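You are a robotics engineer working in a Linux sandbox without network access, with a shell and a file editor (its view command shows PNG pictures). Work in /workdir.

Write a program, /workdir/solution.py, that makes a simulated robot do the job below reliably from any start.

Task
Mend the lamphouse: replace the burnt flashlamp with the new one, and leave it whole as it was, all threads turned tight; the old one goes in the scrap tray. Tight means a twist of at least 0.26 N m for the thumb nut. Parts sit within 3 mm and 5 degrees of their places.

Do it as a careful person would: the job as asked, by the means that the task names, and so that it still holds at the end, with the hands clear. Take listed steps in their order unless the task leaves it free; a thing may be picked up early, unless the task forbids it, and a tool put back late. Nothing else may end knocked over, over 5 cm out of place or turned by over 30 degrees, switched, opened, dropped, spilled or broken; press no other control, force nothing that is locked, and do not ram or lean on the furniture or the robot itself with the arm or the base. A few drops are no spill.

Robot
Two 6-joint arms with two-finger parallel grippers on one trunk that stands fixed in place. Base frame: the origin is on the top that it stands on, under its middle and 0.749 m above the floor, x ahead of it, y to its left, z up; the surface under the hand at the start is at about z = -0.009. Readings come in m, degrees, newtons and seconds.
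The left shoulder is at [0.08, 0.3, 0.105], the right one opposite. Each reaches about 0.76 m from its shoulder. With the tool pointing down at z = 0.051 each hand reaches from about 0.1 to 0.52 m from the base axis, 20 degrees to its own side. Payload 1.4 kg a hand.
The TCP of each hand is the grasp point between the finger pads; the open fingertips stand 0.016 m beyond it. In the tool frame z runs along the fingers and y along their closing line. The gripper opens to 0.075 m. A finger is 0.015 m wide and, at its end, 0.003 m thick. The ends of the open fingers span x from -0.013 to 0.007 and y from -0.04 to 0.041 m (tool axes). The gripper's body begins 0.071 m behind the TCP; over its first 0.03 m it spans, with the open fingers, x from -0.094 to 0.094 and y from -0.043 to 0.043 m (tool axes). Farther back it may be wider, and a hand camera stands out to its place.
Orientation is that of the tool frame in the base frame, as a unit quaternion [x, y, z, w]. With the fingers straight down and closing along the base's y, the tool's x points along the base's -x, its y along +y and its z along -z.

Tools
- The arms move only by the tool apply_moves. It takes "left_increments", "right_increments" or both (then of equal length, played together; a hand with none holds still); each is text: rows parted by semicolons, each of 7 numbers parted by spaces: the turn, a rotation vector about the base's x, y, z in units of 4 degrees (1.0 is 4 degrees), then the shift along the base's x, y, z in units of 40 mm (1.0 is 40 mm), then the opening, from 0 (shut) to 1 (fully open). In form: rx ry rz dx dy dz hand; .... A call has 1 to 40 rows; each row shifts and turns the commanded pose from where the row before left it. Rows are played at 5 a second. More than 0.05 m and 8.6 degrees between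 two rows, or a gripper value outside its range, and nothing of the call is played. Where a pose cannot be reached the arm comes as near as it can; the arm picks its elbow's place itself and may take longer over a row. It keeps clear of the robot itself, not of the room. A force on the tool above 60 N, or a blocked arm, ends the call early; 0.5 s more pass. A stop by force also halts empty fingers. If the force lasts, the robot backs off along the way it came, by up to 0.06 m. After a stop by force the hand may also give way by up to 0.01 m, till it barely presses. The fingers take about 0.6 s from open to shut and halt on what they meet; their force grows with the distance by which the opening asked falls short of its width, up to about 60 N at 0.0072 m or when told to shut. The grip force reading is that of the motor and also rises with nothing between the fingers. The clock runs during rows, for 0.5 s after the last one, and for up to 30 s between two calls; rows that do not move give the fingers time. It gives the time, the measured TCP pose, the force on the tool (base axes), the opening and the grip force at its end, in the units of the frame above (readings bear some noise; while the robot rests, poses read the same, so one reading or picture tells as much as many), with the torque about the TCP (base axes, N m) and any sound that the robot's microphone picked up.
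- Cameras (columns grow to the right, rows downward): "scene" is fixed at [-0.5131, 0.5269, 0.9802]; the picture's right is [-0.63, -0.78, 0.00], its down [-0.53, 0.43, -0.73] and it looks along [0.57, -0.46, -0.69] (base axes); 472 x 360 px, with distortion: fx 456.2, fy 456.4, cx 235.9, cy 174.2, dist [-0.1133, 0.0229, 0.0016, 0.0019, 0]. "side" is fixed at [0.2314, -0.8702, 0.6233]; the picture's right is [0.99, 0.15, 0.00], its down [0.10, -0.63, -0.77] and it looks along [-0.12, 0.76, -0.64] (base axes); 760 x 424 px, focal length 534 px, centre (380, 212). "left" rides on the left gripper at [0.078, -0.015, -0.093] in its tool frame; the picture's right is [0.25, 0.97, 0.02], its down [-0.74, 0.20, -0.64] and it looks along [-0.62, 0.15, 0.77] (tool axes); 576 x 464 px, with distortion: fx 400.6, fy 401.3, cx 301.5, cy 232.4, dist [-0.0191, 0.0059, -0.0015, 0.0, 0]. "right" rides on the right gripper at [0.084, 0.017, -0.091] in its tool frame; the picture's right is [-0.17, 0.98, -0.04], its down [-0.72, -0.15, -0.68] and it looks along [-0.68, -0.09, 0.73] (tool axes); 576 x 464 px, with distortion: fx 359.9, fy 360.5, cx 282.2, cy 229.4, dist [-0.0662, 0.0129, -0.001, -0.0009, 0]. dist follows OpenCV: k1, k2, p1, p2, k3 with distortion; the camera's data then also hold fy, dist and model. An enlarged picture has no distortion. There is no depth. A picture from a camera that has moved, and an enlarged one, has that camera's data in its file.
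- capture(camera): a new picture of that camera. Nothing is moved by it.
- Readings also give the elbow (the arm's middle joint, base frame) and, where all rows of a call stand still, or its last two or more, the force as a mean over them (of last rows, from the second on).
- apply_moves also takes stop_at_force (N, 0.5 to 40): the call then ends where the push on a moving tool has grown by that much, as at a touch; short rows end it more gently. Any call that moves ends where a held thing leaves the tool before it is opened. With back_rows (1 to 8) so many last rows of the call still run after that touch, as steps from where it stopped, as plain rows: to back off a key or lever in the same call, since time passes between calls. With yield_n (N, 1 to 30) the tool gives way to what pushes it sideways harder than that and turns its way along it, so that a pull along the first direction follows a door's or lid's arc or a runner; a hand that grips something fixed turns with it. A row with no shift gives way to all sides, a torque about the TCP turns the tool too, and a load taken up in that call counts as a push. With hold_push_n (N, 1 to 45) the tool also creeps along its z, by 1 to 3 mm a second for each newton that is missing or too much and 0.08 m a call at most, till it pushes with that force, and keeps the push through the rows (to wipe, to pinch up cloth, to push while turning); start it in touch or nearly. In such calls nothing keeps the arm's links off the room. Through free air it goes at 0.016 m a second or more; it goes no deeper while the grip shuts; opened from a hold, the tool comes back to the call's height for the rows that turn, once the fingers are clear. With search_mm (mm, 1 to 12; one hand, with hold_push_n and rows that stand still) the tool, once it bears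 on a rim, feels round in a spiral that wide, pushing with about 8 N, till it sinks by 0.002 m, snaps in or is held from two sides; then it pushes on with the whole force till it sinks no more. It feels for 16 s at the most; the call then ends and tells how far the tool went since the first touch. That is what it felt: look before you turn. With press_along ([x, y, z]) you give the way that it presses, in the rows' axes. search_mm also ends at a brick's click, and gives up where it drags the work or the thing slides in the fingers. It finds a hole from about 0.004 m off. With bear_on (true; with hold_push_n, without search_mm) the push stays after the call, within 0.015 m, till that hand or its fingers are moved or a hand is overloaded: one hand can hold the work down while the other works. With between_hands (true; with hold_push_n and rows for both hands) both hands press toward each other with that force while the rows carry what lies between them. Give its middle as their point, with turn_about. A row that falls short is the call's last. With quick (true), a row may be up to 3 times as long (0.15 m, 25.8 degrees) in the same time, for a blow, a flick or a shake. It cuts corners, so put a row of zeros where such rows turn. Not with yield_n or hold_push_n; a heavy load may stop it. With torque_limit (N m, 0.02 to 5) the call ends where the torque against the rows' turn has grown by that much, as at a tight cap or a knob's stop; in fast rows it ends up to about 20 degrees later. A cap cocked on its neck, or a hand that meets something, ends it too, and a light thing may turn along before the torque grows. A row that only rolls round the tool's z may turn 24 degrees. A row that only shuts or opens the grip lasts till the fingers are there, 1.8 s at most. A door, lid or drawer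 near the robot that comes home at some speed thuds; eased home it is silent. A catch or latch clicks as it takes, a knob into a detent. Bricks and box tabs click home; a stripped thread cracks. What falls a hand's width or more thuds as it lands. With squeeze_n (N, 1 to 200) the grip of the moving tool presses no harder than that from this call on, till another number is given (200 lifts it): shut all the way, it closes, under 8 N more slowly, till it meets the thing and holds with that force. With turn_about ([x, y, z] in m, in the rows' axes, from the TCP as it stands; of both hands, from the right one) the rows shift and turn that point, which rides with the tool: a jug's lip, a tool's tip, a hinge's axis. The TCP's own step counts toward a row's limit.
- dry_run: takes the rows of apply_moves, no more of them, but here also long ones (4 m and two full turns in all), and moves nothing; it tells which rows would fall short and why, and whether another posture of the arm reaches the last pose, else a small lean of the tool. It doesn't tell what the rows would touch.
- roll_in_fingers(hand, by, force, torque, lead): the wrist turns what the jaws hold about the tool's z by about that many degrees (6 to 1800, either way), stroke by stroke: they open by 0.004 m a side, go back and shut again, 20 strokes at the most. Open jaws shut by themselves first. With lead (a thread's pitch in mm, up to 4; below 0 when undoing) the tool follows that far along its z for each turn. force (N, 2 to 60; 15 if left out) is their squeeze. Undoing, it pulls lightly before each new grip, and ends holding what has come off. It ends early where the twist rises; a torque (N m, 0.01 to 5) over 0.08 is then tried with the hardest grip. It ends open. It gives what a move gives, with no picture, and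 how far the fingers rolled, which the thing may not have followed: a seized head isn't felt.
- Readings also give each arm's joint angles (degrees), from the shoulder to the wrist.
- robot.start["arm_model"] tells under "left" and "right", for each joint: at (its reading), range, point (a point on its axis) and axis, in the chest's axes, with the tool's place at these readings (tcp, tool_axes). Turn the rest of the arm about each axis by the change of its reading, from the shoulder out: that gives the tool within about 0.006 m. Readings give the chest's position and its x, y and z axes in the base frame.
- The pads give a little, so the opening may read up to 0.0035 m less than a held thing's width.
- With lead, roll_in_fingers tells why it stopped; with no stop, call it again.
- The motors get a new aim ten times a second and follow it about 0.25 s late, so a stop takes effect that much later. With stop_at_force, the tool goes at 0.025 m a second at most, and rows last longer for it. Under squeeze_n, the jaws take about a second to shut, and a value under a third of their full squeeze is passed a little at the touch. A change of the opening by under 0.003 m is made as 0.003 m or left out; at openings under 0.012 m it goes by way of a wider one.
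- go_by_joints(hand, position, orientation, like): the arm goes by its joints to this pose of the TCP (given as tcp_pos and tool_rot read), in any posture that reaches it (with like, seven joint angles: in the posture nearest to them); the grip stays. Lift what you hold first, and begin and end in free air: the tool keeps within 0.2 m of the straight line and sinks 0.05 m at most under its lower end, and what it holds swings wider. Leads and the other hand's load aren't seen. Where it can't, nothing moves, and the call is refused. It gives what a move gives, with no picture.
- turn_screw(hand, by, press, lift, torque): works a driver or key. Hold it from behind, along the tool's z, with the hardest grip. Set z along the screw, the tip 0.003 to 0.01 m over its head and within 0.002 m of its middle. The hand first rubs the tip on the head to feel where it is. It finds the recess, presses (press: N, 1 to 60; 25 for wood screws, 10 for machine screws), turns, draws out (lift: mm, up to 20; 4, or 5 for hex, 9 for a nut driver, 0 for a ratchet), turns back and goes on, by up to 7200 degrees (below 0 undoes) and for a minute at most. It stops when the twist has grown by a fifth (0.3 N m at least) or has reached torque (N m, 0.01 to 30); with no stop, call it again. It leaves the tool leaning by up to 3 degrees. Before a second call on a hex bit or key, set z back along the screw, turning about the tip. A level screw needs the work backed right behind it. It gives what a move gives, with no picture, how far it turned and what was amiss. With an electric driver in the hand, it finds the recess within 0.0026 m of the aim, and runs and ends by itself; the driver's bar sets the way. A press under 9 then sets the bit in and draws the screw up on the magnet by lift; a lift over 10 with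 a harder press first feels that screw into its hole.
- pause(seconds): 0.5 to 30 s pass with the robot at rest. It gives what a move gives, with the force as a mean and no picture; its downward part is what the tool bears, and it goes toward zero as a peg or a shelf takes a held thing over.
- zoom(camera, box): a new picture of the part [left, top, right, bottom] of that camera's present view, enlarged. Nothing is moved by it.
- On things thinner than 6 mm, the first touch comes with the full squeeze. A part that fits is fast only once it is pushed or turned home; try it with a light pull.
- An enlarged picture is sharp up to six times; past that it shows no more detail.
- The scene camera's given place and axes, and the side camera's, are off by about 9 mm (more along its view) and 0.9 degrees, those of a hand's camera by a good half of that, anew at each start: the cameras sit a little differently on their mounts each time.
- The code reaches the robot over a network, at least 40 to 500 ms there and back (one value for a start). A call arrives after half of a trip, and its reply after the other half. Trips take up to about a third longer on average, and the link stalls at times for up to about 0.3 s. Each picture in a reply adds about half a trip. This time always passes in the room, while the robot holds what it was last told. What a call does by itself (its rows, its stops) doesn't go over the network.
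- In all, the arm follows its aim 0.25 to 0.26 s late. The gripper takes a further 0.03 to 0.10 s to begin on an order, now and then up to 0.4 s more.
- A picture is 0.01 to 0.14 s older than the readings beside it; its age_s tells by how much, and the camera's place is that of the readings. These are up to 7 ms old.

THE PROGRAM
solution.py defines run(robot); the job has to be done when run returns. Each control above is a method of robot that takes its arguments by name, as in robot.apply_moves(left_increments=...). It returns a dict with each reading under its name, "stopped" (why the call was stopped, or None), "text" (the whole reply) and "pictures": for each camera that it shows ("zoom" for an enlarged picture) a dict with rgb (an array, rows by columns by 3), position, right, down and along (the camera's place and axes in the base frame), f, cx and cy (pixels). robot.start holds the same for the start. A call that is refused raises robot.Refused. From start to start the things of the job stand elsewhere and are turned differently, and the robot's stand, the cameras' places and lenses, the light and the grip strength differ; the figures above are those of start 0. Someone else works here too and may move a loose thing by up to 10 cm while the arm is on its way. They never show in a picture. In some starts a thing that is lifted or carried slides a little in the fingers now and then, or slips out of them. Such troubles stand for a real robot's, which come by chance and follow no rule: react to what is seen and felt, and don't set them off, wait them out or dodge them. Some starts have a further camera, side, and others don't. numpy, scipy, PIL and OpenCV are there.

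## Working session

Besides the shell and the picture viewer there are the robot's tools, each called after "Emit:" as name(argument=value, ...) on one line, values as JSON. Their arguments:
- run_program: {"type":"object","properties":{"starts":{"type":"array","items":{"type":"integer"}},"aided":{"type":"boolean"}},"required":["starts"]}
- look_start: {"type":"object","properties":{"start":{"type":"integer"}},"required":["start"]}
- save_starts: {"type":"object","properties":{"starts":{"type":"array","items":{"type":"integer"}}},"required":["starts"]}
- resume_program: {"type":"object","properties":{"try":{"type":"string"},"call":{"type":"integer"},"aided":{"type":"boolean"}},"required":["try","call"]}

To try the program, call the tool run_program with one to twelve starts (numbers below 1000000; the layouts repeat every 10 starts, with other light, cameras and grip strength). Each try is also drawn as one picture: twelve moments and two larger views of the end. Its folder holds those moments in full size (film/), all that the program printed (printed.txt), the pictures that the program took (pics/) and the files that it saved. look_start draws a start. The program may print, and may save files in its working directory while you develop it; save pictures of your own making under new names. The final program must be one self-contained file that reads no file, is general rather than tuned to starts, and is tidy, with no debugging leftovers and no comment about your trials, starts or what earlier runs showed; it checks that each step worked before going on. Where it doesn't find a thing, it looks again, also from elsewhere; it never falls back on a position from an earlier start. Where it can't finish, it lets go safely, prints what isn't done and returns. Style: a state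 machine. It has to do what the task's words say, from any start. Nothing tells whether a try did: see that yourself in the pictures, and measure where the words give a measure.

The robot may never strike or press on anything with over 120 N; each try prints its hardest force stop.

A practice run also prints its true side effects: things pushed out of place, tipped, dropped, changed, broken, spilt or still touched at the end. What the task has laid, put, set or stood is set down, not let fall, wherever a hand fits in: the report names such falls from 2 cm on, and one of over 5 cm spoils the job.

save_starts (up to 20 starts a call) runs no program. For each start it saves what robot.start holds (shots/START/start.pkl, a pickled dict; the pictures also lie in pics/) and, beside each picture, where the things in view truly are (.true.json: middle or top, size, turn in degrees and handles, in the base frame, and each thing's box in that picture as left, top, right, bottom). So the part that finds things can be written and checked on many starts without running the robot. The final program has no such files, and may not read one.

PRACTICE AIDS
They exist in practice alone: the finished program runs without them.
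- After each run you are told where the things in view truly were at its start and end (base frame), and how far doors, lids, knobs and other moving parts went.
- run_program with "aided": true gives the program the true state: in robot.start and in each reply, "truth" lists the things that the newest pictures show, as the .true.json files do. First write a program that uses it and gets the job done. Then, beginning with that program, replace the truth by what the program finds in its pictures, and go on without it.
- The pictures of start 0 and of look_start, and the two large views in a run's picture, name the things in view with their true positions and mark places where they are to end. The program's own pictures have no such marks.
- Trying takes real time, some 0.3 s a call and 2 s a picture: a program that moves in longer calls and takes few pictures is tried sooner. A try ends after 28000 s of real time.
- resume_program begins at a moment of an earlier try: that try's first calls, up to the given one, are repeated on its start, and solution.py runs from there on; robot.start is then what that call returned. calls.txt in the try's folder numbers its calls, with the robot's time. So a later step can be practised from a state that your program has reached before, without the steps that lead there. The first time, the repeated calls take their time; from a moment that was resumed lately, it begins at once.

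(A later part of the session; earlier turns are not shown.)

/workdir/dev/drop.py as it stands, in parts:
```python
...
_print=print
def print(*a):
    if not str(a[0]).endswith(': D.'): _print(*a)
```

```bash
cd /workdir; cp builds/final_v1.py solution.py; wc -l solution.py src/* ; cat dev/drop.py
```

```text
  2196 solution.py
   118 src/10_geometry.py
   137 src/20_solids.py
   157 src/25_shapes.py
   173 src/30_vision.py
   219 src/40_belief.py
   253 src/50_arm.py
    91 src/55_view.py
   182 src/60_room.py
   212 src/70_eyes.py
   382 src/80_hands.py
   197 src/85_spanner.py
   169 src/90_job.py
  4486 total
# induced drops: MODE 'bare' = over a free place, tilted at random; 'route' = anywhere on the way
MODE='bare'; DROP_STATES={3,4,6,9,10,11,12}; DONE=set(); RNG=[None]
_ap=Hands.approach
def _ap2(self,arm,target,thing):
    job=JOB[0]; part=arm.held
    if RNG[0] is None: RNG[0]=np.random.default_rng(int(abs(arm.camera.lens.focal[0])*1000)+NCALL[0])
    rng=RNG[0]
    if not part or job.state in DONE or job.state not in DROP_STATES: return _ap(self,arm,target,thing)
    DONE.add(job.state)
    if MODE=='bare':
        bases,costs=self.parking(part); costs=costs-2*norm((bases-part.pose())[:,:2,3])*0.5
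        for k in np.argsort(costs)[:150]:
            tip=spin(EX,rng.choice([-1,1])*rng.uniform(20,60)*DEG) if part is self.room.hood else spin(rot(rng.uniform(0,TURN)*EZ)[0],rng.uniform(10,60 if part in self.room.nuts else 15)*DEG)
            q=arm.solve(raised(self.belief.pose()@bases[k]@tip,0.095)@inv(arm.hold()))
            if arm.leeway(q)>3*DEG and self.room.clearance(arm,q[None])[0]>0.025: break
        else: return _ap(self,arm,target,thing)
        self.room.go(arm,q); path=np.array([arm.aim]*2)
    else:
        T=target(); top=max([e.rim()[:,2].max() for e in self.room.pile(thing)]) if thing else -np.inf
        if arm.adrift: arm.reaim()
        path=self.room.route(arm,arm.upward(T,max(top+FINGERTIP+0.02-T[2,3],0.035))[-1],0.01)
        path=path[:max(3,int(rng.uniform(.3,1)*len(path)))]+arm.sag
    dbg('DROP',part.name,np.round(apply(arm.pose(q=path[-2])@arm.hold(),part.middle())/MM))
    arm.play(path,[0]*(len(path)-2)+[part.opening()]*2); arm.grip(0); arm.grip(0); arm.aim,arm.adrift=arm.q,True
    dbg('LANDED',[(t['centre'],t['tilt']) for t in truth(arm.robot,TRUE.get(part.name,part.name))])
    raise Trouble('D')
Hands.approach=_ap2
_print=print
def print(*a):
    if not str(a[0]).endswith(': D.'): _print(*a)
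```

```bash
cd /workdir; cat dev/build.py; cat dev/hooks.py; cat dev/dr.sh; diff -r src_v1 src | wc -l
```

```text
import sys,glob,zlib,base64,re,os,shutil
s=''.join(open(f).read() for f in sorted(glob.glob('/workdir/src/*.py')))
for f in sys.argv[1:]:
    if f.endswith('.pkl'): s+='\nBLOB=%r\nNCALL[0]=%s\n'%(base64.b64encode(zlib.compress(open(f,'rb').read())),re.search(r'state(\d+)',f).group(1))
    elif '=' in f: s+='\n'+f+'\n'
    else: s+='\n'+open(f).read()
open('/workdir/solution.py','w').write(s.rstrip()+'\n'); compile(s,'solution.py','exec')
n=max(int(d[:3]) for d in os.listdir('/workdir/runs'))+1
os.makedirs('/workdir/builds',exist_ok=True); shutil.copy('/workdir/solution.py',f'/workdir/builds/{n:03d}.py'); print('built for run',n)
# ---- dev hooks
import pickle as _pk, time as _tm, os as _os, zlib as _zl, base64 as _b64, traceback as _tb, functools as _ft
np.set_printoptions(precision=1,suppress=True,linewidth=200)
LOG=[]; DBG=open(_os.environ.get('DBG','dbg.txt'),'w'); NCALL=[0]; T0=_tm.time(); SIM=[0]; DEPTH=[0]; JOB=[None]; BLOB=None; STOP=None; OVERLAY=[None]
def dbg(*a):
    print(f'[{NCALL[0]} {SIM[0]:.0f}s]'+' '*DEPTH[0],*a,file=DBG,flush=True)
def _slim(r):
    r=dict(r); r.pop('text',None)
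    if r.get('pictures'): r['pictures']={c:{k:v for k,v in d.items() if k!='rgb'} for c,d in r['pictures'].items()}
    return r
class Rec:
    def __init__(s,robot):
        s.r=robot; s.start=robot.start; s.Refused=robot.Refused; s.last=dict(robot.start); LOG.append(('start',{},_slim(robot.start)))
    def __getattr__(s,name):
        if name.startswith('__'): raise AttributeError(name)
        def f(**kw):
            try: r=getattr(s.r,name)(**kw)
            except s.Refused as e:
                NCALL[0]+=1; dbg('REFUSED',name,e); LOG.append((name,kw,{'refused':str(e)})); raise
            NCALL[0]+=1; LOG.append((name,kw,_slim(r))); s.last.update(r); SIM[0]=r.get('time_s',SIM[0])
            odd={k:v for k,v in r.items() if not k.startswith(('left_','right_','chest','truth','text','pictures','time_s','taken')) and v and 'joints allow' not in k}
            if odd and not (name=='dry_run' and not any('short' in k for k in odd)): dbg('!',name,str(odd)[:230])
            return r
        return f
def dump(): _pk.dump(LOG,open('log.pkl','wb')); dbg('real s',int(_tm.time()-T0),'cpu',int(_tm.process_time()))
def truth(robot,name): return [t for t in robot.last.get('truth',[]) if t['name']==name]
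def _name(a):
    if isinstance(a,Arm): return a.side[0].upper()
    if isinstance(a,Thing): return a.name.replace(' ','_')
    if isinstance(a,Belief): return 'table'
    if isinstance(a,(bool,np.bool_)): return str(a)
    if isinstance(a,(float,int,np.floating)): return '%.4g'%a
    return ''
def _trace(cls,*names,after=None):
    for n in names:
        raw=cls.__dict__[n]; fn=raw.__func__ if isinstance(raw,staticmethod) else raw
        def w(*a,_fn=fn,_n=n,**k):
            if not after: dbg(_n,*[x for x in map(_name,a) if x])
            DEPTH[0]+=1
            try: r=_fn(*a,**k)
            except Trouble as e:
                if not getattr(e,'told',0): dbg('TROUBLE',e); e.told=1
                raise
            finally: DEPTH[0]-=1
            if after: dbg(_n,*[x for x in map(_name,a) if x],'->',_name(r),after(r,*a,**k))
            return r
        setattr(cls,n,staticmethod(w) if isinstance(raw,staticmethod) else w)
_mm=lambda d:np.round(d/spread(1,1),1)
_match=Belief.match
def _m(self,picture,camera,things,screens,within):
    m=_match(self,picture,camera,things,screens,within)
    tag=' '.join(f'{t.name.split()[-1][-5:]}={m.share(t):.2f}/{m.count(t)[1].sum():.0f}' for t in things if m.count(t)[1].sum()>0)
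    d=np.zeros(6) if m.x is None else offset(inv(things[0].pose())@camera.pose()@pose((0,0,.13)),inv(things[0].pose(m.x))@camera.pose(m.x)@pose((0,0,.13)))/spread(1,1)
    dbg(f'~fit {camera.name} {m.share():.2f} z={m.surprise:.1f} d={np.linalg.norm(d[:3]):.1f}mm/{np.linalg.norm(d[3:]):.1f} |',tag)
    if OVERLAY[0]: OVERLAY[0](picture,m,tag)
    elif m.x is not None and not _os.environ.get('DBG'):
        d=picture.__dict__.setdefault('fits',{}); key=things[0].name
        if key not in d or m.merit()>d[key][0]+3:
            d[key]=(m.merit(),[(o.pixels,o.support()) for o in m.lines if o.count],tag); im=np.clip(picture.rgb,0,255).astype(np.uint8)
            for _,ls,_ in d.values():
                for px,su in ls:
                    for p,v in zip(px,su): cv2.circle(im,tuple(int(round(x*8)) for x in p),6,(0,255,0) if v>0.2 else (255,0,255),-1,cv2.LINE_AA,3)
            cv2.putText(im,f'{NCALL[0]} '+' '.join(v[2] for v in d.values()),(3,12),0,0.38,(255,255,0),1)
            cv2.imwrite(f'o{NCALL[0]:04d}{camera.name[0]}.jpg',im[:,:,::-1],[cv2.IMWRITE_JPEG_QUALITY,85])
    return m
Belief.match=_m
_trace(Eyes,'overview','inspect','acquaint','find','survey','take_vantage')
_trace(Eyes,'spot',after=lambda r,s,v,t,*a:(t.pose()[:3,3]/MM,round(bearing(t.pose()[:,0])/DEG)) if r else '')
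_trace(Room,'go','rest')
_trace(Hands,'approach','refind','straddle','pick','lay','insert','release','back_off','place','bring','set_aside')
_trace(Hands,'clasp',after=lambda r,s,a,p:'gap %.1f of %.1f'%(a.gap/MM,p.width*p.scale()/MM))
_trace(Hands,'adopt',after=lambda r,s,a,p,t,h:f'hold {_mm(offset(spin(EX,np.pi),a.hold()))} q {a.q/DEG}')
_trace(Hands,'draw_up',after=lambda r,s,a,*x,**k:'push %.1f'%a.push())
_trace(Hands,'touch_down',after=lambda r,a,t:f'push {a.push():.1f} off {_mm(offset(t,a.pose()))}')
_trace(Hands,'wriggle',after=lambda r,a,*x,**k:f'z {a.pose()[2,3]/MM:.1f}')
_trace(Arm,'settle',after=lambda r,a,t,**k:_mm(offset(t,a.pose())))
_trace(Spanner,'undo','run_down','draw_to','regrip','loosen')
_trace(Spanner,'let_go',after=lambda r,s:'')
_trace(Hands,'seek','tip_back','let_sink')
def _tr(t,rb):
    ts=truth(rb,TRUE.get(t.name,t.name)); c=apply(t.pose(),t.middle())
    b=min(ts,key=lambda u:norm(u['centre']-c)) if ts else None
    return f"tilt {t.tilt/DEG:.0f} at {np.round(c/MM)}"+(f" TRUE tilt {b['tilt']} d {np.round((c-b['centre'])/MM)}" if b else '')
_trace(Eyes,'study',after=lambda r,s,a,t:_tr(t,a.robot))
_trace(Spanner,'alone','braced',after=lambda r,s,*a:f'{s.arm.side} {s.low/DEG:.0f}..{s.high/DEG:.0f}')
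_trace(Spanner,'turn',after=lambda r,s,*a,**k:f'{r} angle {s.angle/DEG:.0f} h {s.height()/MM:.2f} tw {s.twist():.2f} ({s.torques()[0]:.2f} {s.torques()[1]:.2f}) gap {s.arm.gap/MM:.1f} off {_mm(offset(s.tool(s.angle),s.arm.pose()))[:5]} F {np.array(s.arm.robot.last[s.arm.side+"_force"]).round().astype(int)}')
class _P(_pk.Pickler):
    def persistent_id(s,o):
        if isinstance(o,Rec): return 'robot'
        if isinstance(o,np.ndarray) and o.ndim==3 and o.dtype==np.float32 and o.size>1e5: return 'nothing'
        if isinstance(o,type) and globals().get(o.__name__) is o and o.__module__==Belief.__module__: return o.__name__
def save_state(obj,name):
    with open(name,'wb') as f: _P(f).dump(obj)
def load_state(robot,raw):
    import io
    class U(_pk.Unpickler):
        def persistent_load(s,k): return robot if k=='robot' else None if k=='nothing' else globals()[k]
    return U(io.BytesIO(raw)).load()
TRUE={'lamphouse':'lamphouse body','first thumb nut':'thumb nut','second thumb nut':'thumb nut'}
def compare(job):
    out=[]
    for t in job.room.known([job.room.stand]):
        c=apply(t.placed(),np.mean(t.solid.bounds(),0)); ts=truth(job.robot,TRUE.get(t.name,t.name))
        if ts:
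            b=min(ts,key=lambda u:norm(u['centre']-c)); out.append('%s %s'%(t.name.split()[-1][-5:],np.round((c-b['centre'])/MM).astype(int))+(' tilt%d'%b['tilt'] if b['tilt'] and 'flash' not in t.name else ''))
    if out: dbg('ERR',' '.join(out))
class _Stop(BaseException): pass
_step=Job.step
def _s(self):
    if STOP is not None and self.state>=STOP: raise _Stop
    DEPTH[0]=0; compare(self); dbg('=====',self.state,self.STATES[self.state][0],'failures',self.failures,'scale %.3f'%self.room.body.scale())
    if not _os.environ.get('DBG'): save_state(self,f'state{NCALL[0]}.pkl')
    return _step(self)
Job.step=_s
def run(robot):
    robot=Rec(robot)
    try:
        JOB[0]=load_state(robot,_zl.decompress(_b64.b64decode(BLOB))) if BLOB else Job(robot)
        JOB[0].run()
    except _Stop: pass
    except Exception: dbg(_tb.format_exc()); print(_tb.format_exc()[-150:])
    finally:
        print('sim',SIM[0],'calls',NCALL[0],'real',int(_tm.time()-T0),'cpu',int(_tm.process_time()))
        if not _os.environ.get('DBG'): dump()
for d in /workdir/runs/$1; do echo "== ${d##*/}"; grep -E "DROP|study|tip_back|TROUBLE|Error" $d/dbg.txt | grep -v "TROUBLE D$" | sed -E 's/ +/ /g; s/ [0-9]+s\]/]/; s/_?thumb_? ?nut//; s/reflector.//; s/\.( |\])/\1/g; s/at \[[^]]*\] //; s/\[ /[/g' | cut -c1-90 | tr '\n' ';'; echo; done
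193
```

```bash
cd /workdir; python3 - <<'E'
s=open('dev/drop.py').read()
s=s.replace("def print(*a):\n    if not str(a[0]).endswith(': D.'): _print(*a)","def print(*a,**k):\n    if not (a and str(a[0]).endswith(': D.')): _print(*a,**k)")
open('dev/drop.py','w').write(s)
E
tail -3 dev/drop.py; cat src/70_eyes.py src/90_job.py
```

```text
_print=print
def print(*a,**k):
    if not (a and str(a[0]).endswith(': D.')): _print(*a,**k)
# ----------------------------------------------------------------------------- finding and watching things

OVERVIEW = np.array([42, -15, 76, 85, 90, 0]) * DEG
SPARSE = np.s_[35:-25:8, 35:-35:8]
ANYWHERE = spread((60, 60, 0.2), (0.1, 0.1, 10))


def surroundings(points):
    return np.vstack([points + 0.012 * way for way in (EX, -EX, EY, -EY, -2 * EZ)])


class Eyes:
    """Finds things, and keeps what is believed of them true to the pictures."""

    def __init__(self, room):
        self.room, self.belief = room, room.belief
        self.bare = np.zeros(CHART.shape[:2], bool)
        self.vantages = {arm: [] for arm in room.arms}
        self.acquainted = []

    def match(self, picture, camera, things, within=0.05):
        return self.belief.match(picture, camera, things, self.room.screens(things), within)

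    def fit(self, picture, camera, thing, least=0.55):
        """Fits a thing's pile, allowing for more and more movement. Gives the accepted match, or None."""
        lowest, before, best = thing.lowest(), (self.belief.x, self.belief.P), None
        for slip, toll in ((0.1, 0), (3, 0.15), (10, 0.3)):
            if lowest is self.room.tray:
                self.belief.loosen(lowest.size, [0.004 * slip, 0.004 * slip, 0])
            if lowest.parent is self.belief:
                lowest.doubt((slip, slip, 0), (0, 0, 0.6 * slip))
            else:
                lowest.doubt((2 * slip, 0.1, slip), (0.3, 2 * slip, 0.2))
            match = self.match(picture, camera, self.room.pile(thing))
            self.belief.x, self.belief.P = before
            if match.good(least) and (best is None or match.beats(best, toll)):
                best = match
            if match.good(0.75) and match.surprise < 4:
                break
        if best:
            best.accept()
        return best

    def look(self, arm, thing=None, around=None):
        """Looks from where the hand is at its load and at a thing. Tells whether that was seen."""
        picture, match = arm.camera.shoot(around), None
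        for each in [each for each in (arm.held, thing) if each]:
            match = self.fit(picture, arm.camera, each)
        return bool(match) and match.share(thing or arm.held) > 0.45

    def glance(self, arm):
        """Looks at all that stands in view, and notes where the table is bare."""
        view = View(self.room, arm.camera)
        for thing in (self.room.body, self.room.cradle, self.room.tray, self.room.leaflet):
            if thing.parent:
                match = self.match(view.picture, arm.camera, self.room.pile(thing))
                if match.good(0.65) and match.merit() > 4:
                    match.accept()
        self.bare |= view.bare()

    def measure_fingers(self, arm):
        """Learns from the fingers' outlines how the camera sits on the hand."""
        for gap in (0, OPEN):
            arm.grip(gap)
            match = self.match(arm.camera.shoot(), arm.camera, [arm])
            if match.good(0.5):
                match.accept()

    def overview(self):
        """Raises both hands above everything, and takes pictures from there and from the room."""
        for arm in self.room.arms:
            if self.room.leaflet.parent:
                self.room.go(arm, OVERVIEW)
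            else:
                risen = np.concatenate([arm.q[:1], OVERVIEW[1:]])
                arm.follow(np.vstack([self.room.stretch(arm, arm.q, risen), self.room.stretch(arm, risen, OVERVIEW)]))
        return [View(self.room, owner.camera) for owner in (*self.room.arms, self.room)]

    def take_vantage(self, arm, points, weights=1.0):
        """Takes a hand to a new place from where its camera sees these points well."""
        self.room.make_way(arm)
        postures = self.room.postures[arm]
        postures = postures[arm.read_pose(postures)[:, 2, 3] > 0.135]
        camera = arm.camera.pose(q=postures)
        local = apply(inv(camera), points)
        pixels = arm.camera.lens.project(local)
        seen = arm.camera.lens.shows(pixels, 25) & (local[..., 2] > 0.05)
        seen[seen] = ~self.room.blind_spots(arm)[tuple(pixels[seen].astype(int).T[::-1])]
        worth = seen * weights * (0.3 + ramp(norm(local), 0.6, 0.2))
        worth /= worth.sum(1).max() + 1e-9
        cost = 0.5 * norm((postures - arm.q) * JOINT_EFFORT)
        for earlier in self.vantages[arm][-3:]:
            cost += 0.6 * ramp(norm(offset(earlier, camera) * (1, 1, 1, 0.1, 0.1, 0.1)), 0.16, 0)
        some = np.argsort(cost - worth.sum(1))[:200]
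        some = some[self.room.clearance(arm, postures[some]) > (0.02 if self.vantages[arm] else 0.03)][:30]
        if not len(some):
            raise Trouble(f"the {arm.name} has no place to look from")
        for k in some:
            screens = [(thing.solid, inv(camera[k]) @ thing.placed()) for thing in self.room.known([arm.held])]
            worth[k] *= first_hit(screens, unit(local[k]))[0] > norm(local[k]) - 0.04
        best = some[np.argmin(cost[some] - worth[some].sum(1))]
        self.room.go(arm, postures[best])
        self.vantages[arm].append(camera[best])

    def inspect(self, arm, thing):
        """Looks at a thing from near by, and from a second place if need be."""
        for _ in range(2):
            self.take_vantage(arm, thing.rim(0.04))
            if self.look(arm, thing):
                self.glance(arm)
                return True
        return False

    def acquaint(self, arm):
        """Learns an arm's errors by looking at the lamphouse from several sides."""
        if arm not in self.acquainted:
            for _ in range(3):
                if not self.inspect(arm, self.room.body):
                    self.find(self.room.body)
            self.acquainted.append(arm)

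    def suppose(self, thing, place, rest):
        yaw, thing.tilt = rest
        thing.put(self.belief, place @ spin(EZ, yaw), ANYWHERE)

    def try_rests(self, view, thing, place):
        """A match for each way in which a thing can lie at a place on the table."""
        for rest in thing.rests:
            self.suppose(thing, place, rest)
            yield self.match(view.picture, view.camera, self.room.pile(thing), within=0.018)

    def spot(self, views, thing, wrong=()):
        """Puts a thing where the pictures show it best. Gives the view that does, or None."""
        found = []
        for score, place, view in [(*guess, view) for view in views for guess in view.guesses(thing)]:
            self.suppose(thing, place, thing.rests[0])
            if all(norm((place - T)[:2, 3]) > 0.03 for T in wrong) and not self.room.overlaps(thing):
                found += [(score + match.share(), place, rest, match, view)
                          for rest, match in zip(thing.rests, self.try_rests(view, thing, place)) if match.good(0.35)]
        if not found:
            thing.parent = None
            return None
        _, place, rest, match, view = max(found, key=lambda each: each[0])
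        self.suppose(thing, place, rest)
        match.accept()
        return view

    def study(self, arm, thing):
        """Makes out from several sides which way up a thing lies. Tells whether it is seen at all."""
        if len(thing.rests) == 1 or thing.parent is not self.belief:
            return self.inspect(arm, thing)
        place, shares = flat(apply(thing.pose(), thing.middle()) * (1, 1, 0), bearing(thing.pose()[:, 0])), []
        for _ in range(3):
            self.take_vantage(arm, thing.rim(0.04))
            matches = list(self.try_rests(View(self.room, arm.camera, surroundings(thing.rim())), thing, place))
            shares.append([match.share() for match in matches])
            best = np.sum(shares, 0).argmax()
            self.suppose(thing, place, thing.rests[best])
            if matches[best].good(0.35):
                matches[best].accept()
        return np.median(shares, 0)[best] > 0.55

    def nearest_arm(self, point):
        return min(self.room.arms, key=lambda arm: norm(point - arm.base) + (0.2 if arm.held else 0))

    def find(self, thing):
        """Seeks a thing on the table, most of all around where it was, till a close look confirms it."""
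        places = apply(self.belief.pose(), CHART[SPARSE].reshape(-1, 3))
        if thing.parent is None:
            unseen = (1.1 - self.bare[SPARSE].ravel()) * np.exp(-((places[:, 0] - 0.2) / 0.12) ** 2)
            unseen *= np.min([other.distance(places) for other in self.room.known()], 0) > 0.02
        else:
            unseen = 0.02 + np.exp(-(norm((places - thing.pose()[:3, 3])[:, :2]) / 0.12) ** 2)
            thing.heading = bearing(thing.pose()[:, 0])
        wrong = []
        for attempt in range(8):
            thing.parent = None
            if attempt == 2:
                views = self.overview()
            else:
                arm = self.nearest_arm(places[np.argmax((cdist(places, places) < 0.15) @ unseen)])
                self.take_vantage(arm, places, unseen)
                views = [View(self.room, arm.camera), View(self.room, self.room.camera, places[unseen > unseen.mean()])]
                unseen *= 1 - 0.8 * views[0].chart(0.01)[1][SPARSE].ravel()
            if self.spot(views, thing, wrong):
                if self.study(self.nearest_arm(thing.pose()[:3, 3]), thing):
                    return
                wrong.append(thing.base)
        thing.parent = None
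        raise Trouble(f"the {thing.name} is nowhere to be seen")

    def survey(self):
        """Finds the leaflet, the lamphouse, the tray and the cradle."""
        room = self.room
        if not room.body.parent:
            for arm in room.arms:
                self.measure_fingers(arm)
            views = self.overview()
            for thing in (room.leaflet, room.body, room.tray, room.cradle):
                thing.parent = None
                first = self.spot(views, thing)
                for view in [view for view in views if first and view is not first]:
                    match = self.match(view.picture, view.camera, room.pile(thing))
                    if match.good(0.6) and match.merit() > 4:
                        match.accept()
            for view in views:
                self.bare |= view.bare()
        for thing in (room.body, room.tray, room.cradle):
            if not (thing.parent and self.inspect(self.nearest_arm(thing.pose()[:3, 3]), thing)):
                self.find(thing)


# ----------------------------------------------------------------------------- the job

class Job:
    """The state machine. A state does one step, checks it and names the next state."""

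    TRIES = 5
    STATES = [
        ("find the things", lambda job, room: job.survey()),
        ("loosen the first thumb nut", lambda job, room: job.loosen(room.nuts[0])),
        ("loosen the second thumb nut", lambda job, room: job.loosen(room.nuts[1])),
        ("take off the second thumb nut", lambda job, room: job.take_off(room.nuts[1])),
        ("take off the first thumb nut", lambda job, room: job.take_off(room.nuts[0])),
        ("lift off the clamp plate", lambda job, room: job.lift_off(room.plate)),
        ("lift off the reflector hood", lambda job, room: job.lift_off(room.hood)),
        ("lay the burnt flashlamp in the scrap tray", lambda job, room: job.scrap()),
        ("fit the new flashlamp", lambda job, room: job.fit(room.new_lamp)),
        ("fit the reflector hood", lambda job, room: job.fit(room.hood)),
        ("fit the clamp plate", lambda job, room: job.fit(room.plate)),
        ("screw on the first thumb nut", lambda job, room: job.screw_on(room.nuts[0])),
        ("screw on the second thumb nut", lambda job, room: job.screw_on(room.nuts[1])),
        ("draw the second thumb nut snug", lambda job, room: job.tighten(room.nuts[1], SNUG)),
        ("tighten the first thumb nut", lambda job, room: job.tighten(room.nuts[0], TIGHT)),
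        ("tighten the second thumb nut", lambda job, room: job.tighten(room.nuts[1], TIGHT)),
        ("try both thumb nuts again", lambda job, room: job.try_nuts()),
        ("look the work over", lambda job, room: job.look_over()),
        ("take the hands away", lambda job, room: job.withdraw()),
    ]

    def __init__(self, robot):
        self.robot, self.room = robot, Room(robot)
        self.eyes = Eyes(self.room)
        self.hands = Hands(self.room, self.eyes)
        self.state, self.failures = 0, 0

    def survey(self):
        room = self.room
        for part in (room.old_lamp, room.hood, room.plate):
            part.put(room.body, part.seat, IN_SEAT)
        for nut in room.nuts:
            nut.put(room.body, raised(nut.seat, 0.0004 - THREAD), spread((0.1, 0.1, 0.8), 0.2))
        room.new_lamp.put(room.cradle, pose(CRADLE_Z * EZ), spread((1.5, 0.7, 0.3), (0.2, 0.2, 0.8)))
        self.eyes.survey()
        for part in (room.plate, room.hood):
            self.hands.book(part)

    def spanner(self, nut):
        """A hand for twisting a nut hard; the other one helps if the lamphouse has proved to slide."""
        spanner, (first, second) = Spanner(self.hands, nut), self.room.nuts
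        return spanner.braced(second if nut is first else first) if self.room.slippery else spanner.alone()

    def loosen(self, nut):
        spanner = self.spanner(nut)
        spanner.loosen()
        spanner.let_go()

    def take_off(self, nut):
        if nut.parent is self.room.body:
            Spanner(self.hands, nut).alone().undo()
        self.lift_off(nut)

    def lift_off(self, part):
        if part.parent is not self.room.belief:
            self.hands.bring(part, self.room.belief, *self.hands.parking(part))

    def scrap(self):
        if self.room.old_lamp.parent is not self.room.tray:
            along, askew, end = combinations([-0.008, 0, 0.008], np.arange(-20, 21, 10) * DEG, [0, np.pi])
            self.hands.bring(self.room.old_lamp, self.room.tray, flat(np.outer(along, EX) + TRAY_Z * EZ, askew + end),
                             40 * np.abs(along) + np.abs(askew))

    def seated(self, part):
        """Whether a part is believed to lie in its place, which for a nut is anywhere on its thread."""
        if part.parent is not self.room.body:
            return False
        miss = np.abs(offset(self.room.body.spot(part.seat @ part.turns), part.pose())).min(0)
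        if part in self.room.nuts:
            return (miss < spread((2, 2, 7.5), (5, 5, 180))).all()
        return (miss < spread(2.9, (180 if part is self.room.new_lamp else 4, 2.3, 3))).all()

    def fit(self, part):
        if not self.seated(part):
            self.hands.bring(part, self.room.body, part.seat @ part.turns)
        if not self.seated(part):
            raise Trouble(f"the {part.name} doesn't sit right")

    def screw_on(self, nut):
        """Leaves a nut a little short of the clamp plate, which one tight nut would tip over the hood's end."""
        self.fit(nut)
        spanner = Spanner(self.hands, nut).alone()
        spanner.run_down(0.0013)
        if spanner.height() > 0.003:
            spanner.undo()
            raise Trouble(f"the {nut.name} doesn't take the thread")
        spanner.let_go()

    def tighten(self, nut, twist):
        """Tells how far the nut had to be turned."""
        spanner = self.spanner(nut)
        turned = spanner.draw_to(twist)
        if spanner.let_go() > 0.002:
            raise Trouble(f"the {nut.name} doesn't bear on the clamp plate")
        return turned

    def try_nuts(self):
        """Goes from nut to nut till they give no more, since tightening the one can ease the other."""
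        for count, nut in enumerate(3 * self.room.nuts):
            if self.tighten(nut, TIGHT) < 28 * DEG and count:
                return
        raise Trouble("the thumb nuts keep giving")

    def look_over(self):
        for part in (self.room.old_lamp, self.room.plate):
            self.hands.refind(self.eyes.nearest_arm(part.pose()[:3, 3]), part)
        for part in (self.room.plate, *self.room.nuts):
            if not self.seated(part):
                raise Trouble(f"the {part.name} doesn't sit right")

    def withdraw(self):
        for arm in self.room.arms:
            self.room.rest(arm)

    def recover(self):
        """Takes the hands up, and finds again what has got lost. After a second failure, it empties the hands."""
        self.room.bracing = None
        for arm in self.room.arms:
            if arm.held and not self.hands.holding(arm, arm.held):
                self.hands.seek(arm)
            else:
                self.hands.back_off(arm)
            if arm.held and self.failures > 1:
                self.hands.set_aside(arm)
        for thing in self.room.things:
            if thing.parent is None and thing.mark:
                self.eyes.find(thing)

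    def attempt(self, name, action):
        """Tells whether an action went well."""
        try:
            action()
            return True
        except (Trouble, self.robot.Refused) as trouble:
            print(f"While trying to {name}: {trouble}.")
            self.hands.mishaps.append((self.room.working, self.room.working.q))
            return False

    def step(self):
        name, action = self.STATES[self.state]
        ready = not self.failures or self.attempt("get ready again", self.recover)
        if ready and self.attempt(name, lambda: action(self, self.room)):
            self.state, self.failures = self.state + 1, 0
        else:
            self.failures += 1

    def give_up(self):
        for name, action in (("free the hands", self.recover), ("take the hands away", self.withdraw)):
            any(self.attempt(name, action) for _ in range(2))
        print("Not done: " + "; ".join(name for name, _ in self.STATES[self.state:-1]) + ".")

    def run(self):
        while self.state < len(self.STATES) and self.failures < self.TRIES:
            self.step()
        if self.failures:
            self.give_up()
        else:
            print("The lamphouse is mended.")


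def run(robot):
    Job(robot).run()
```

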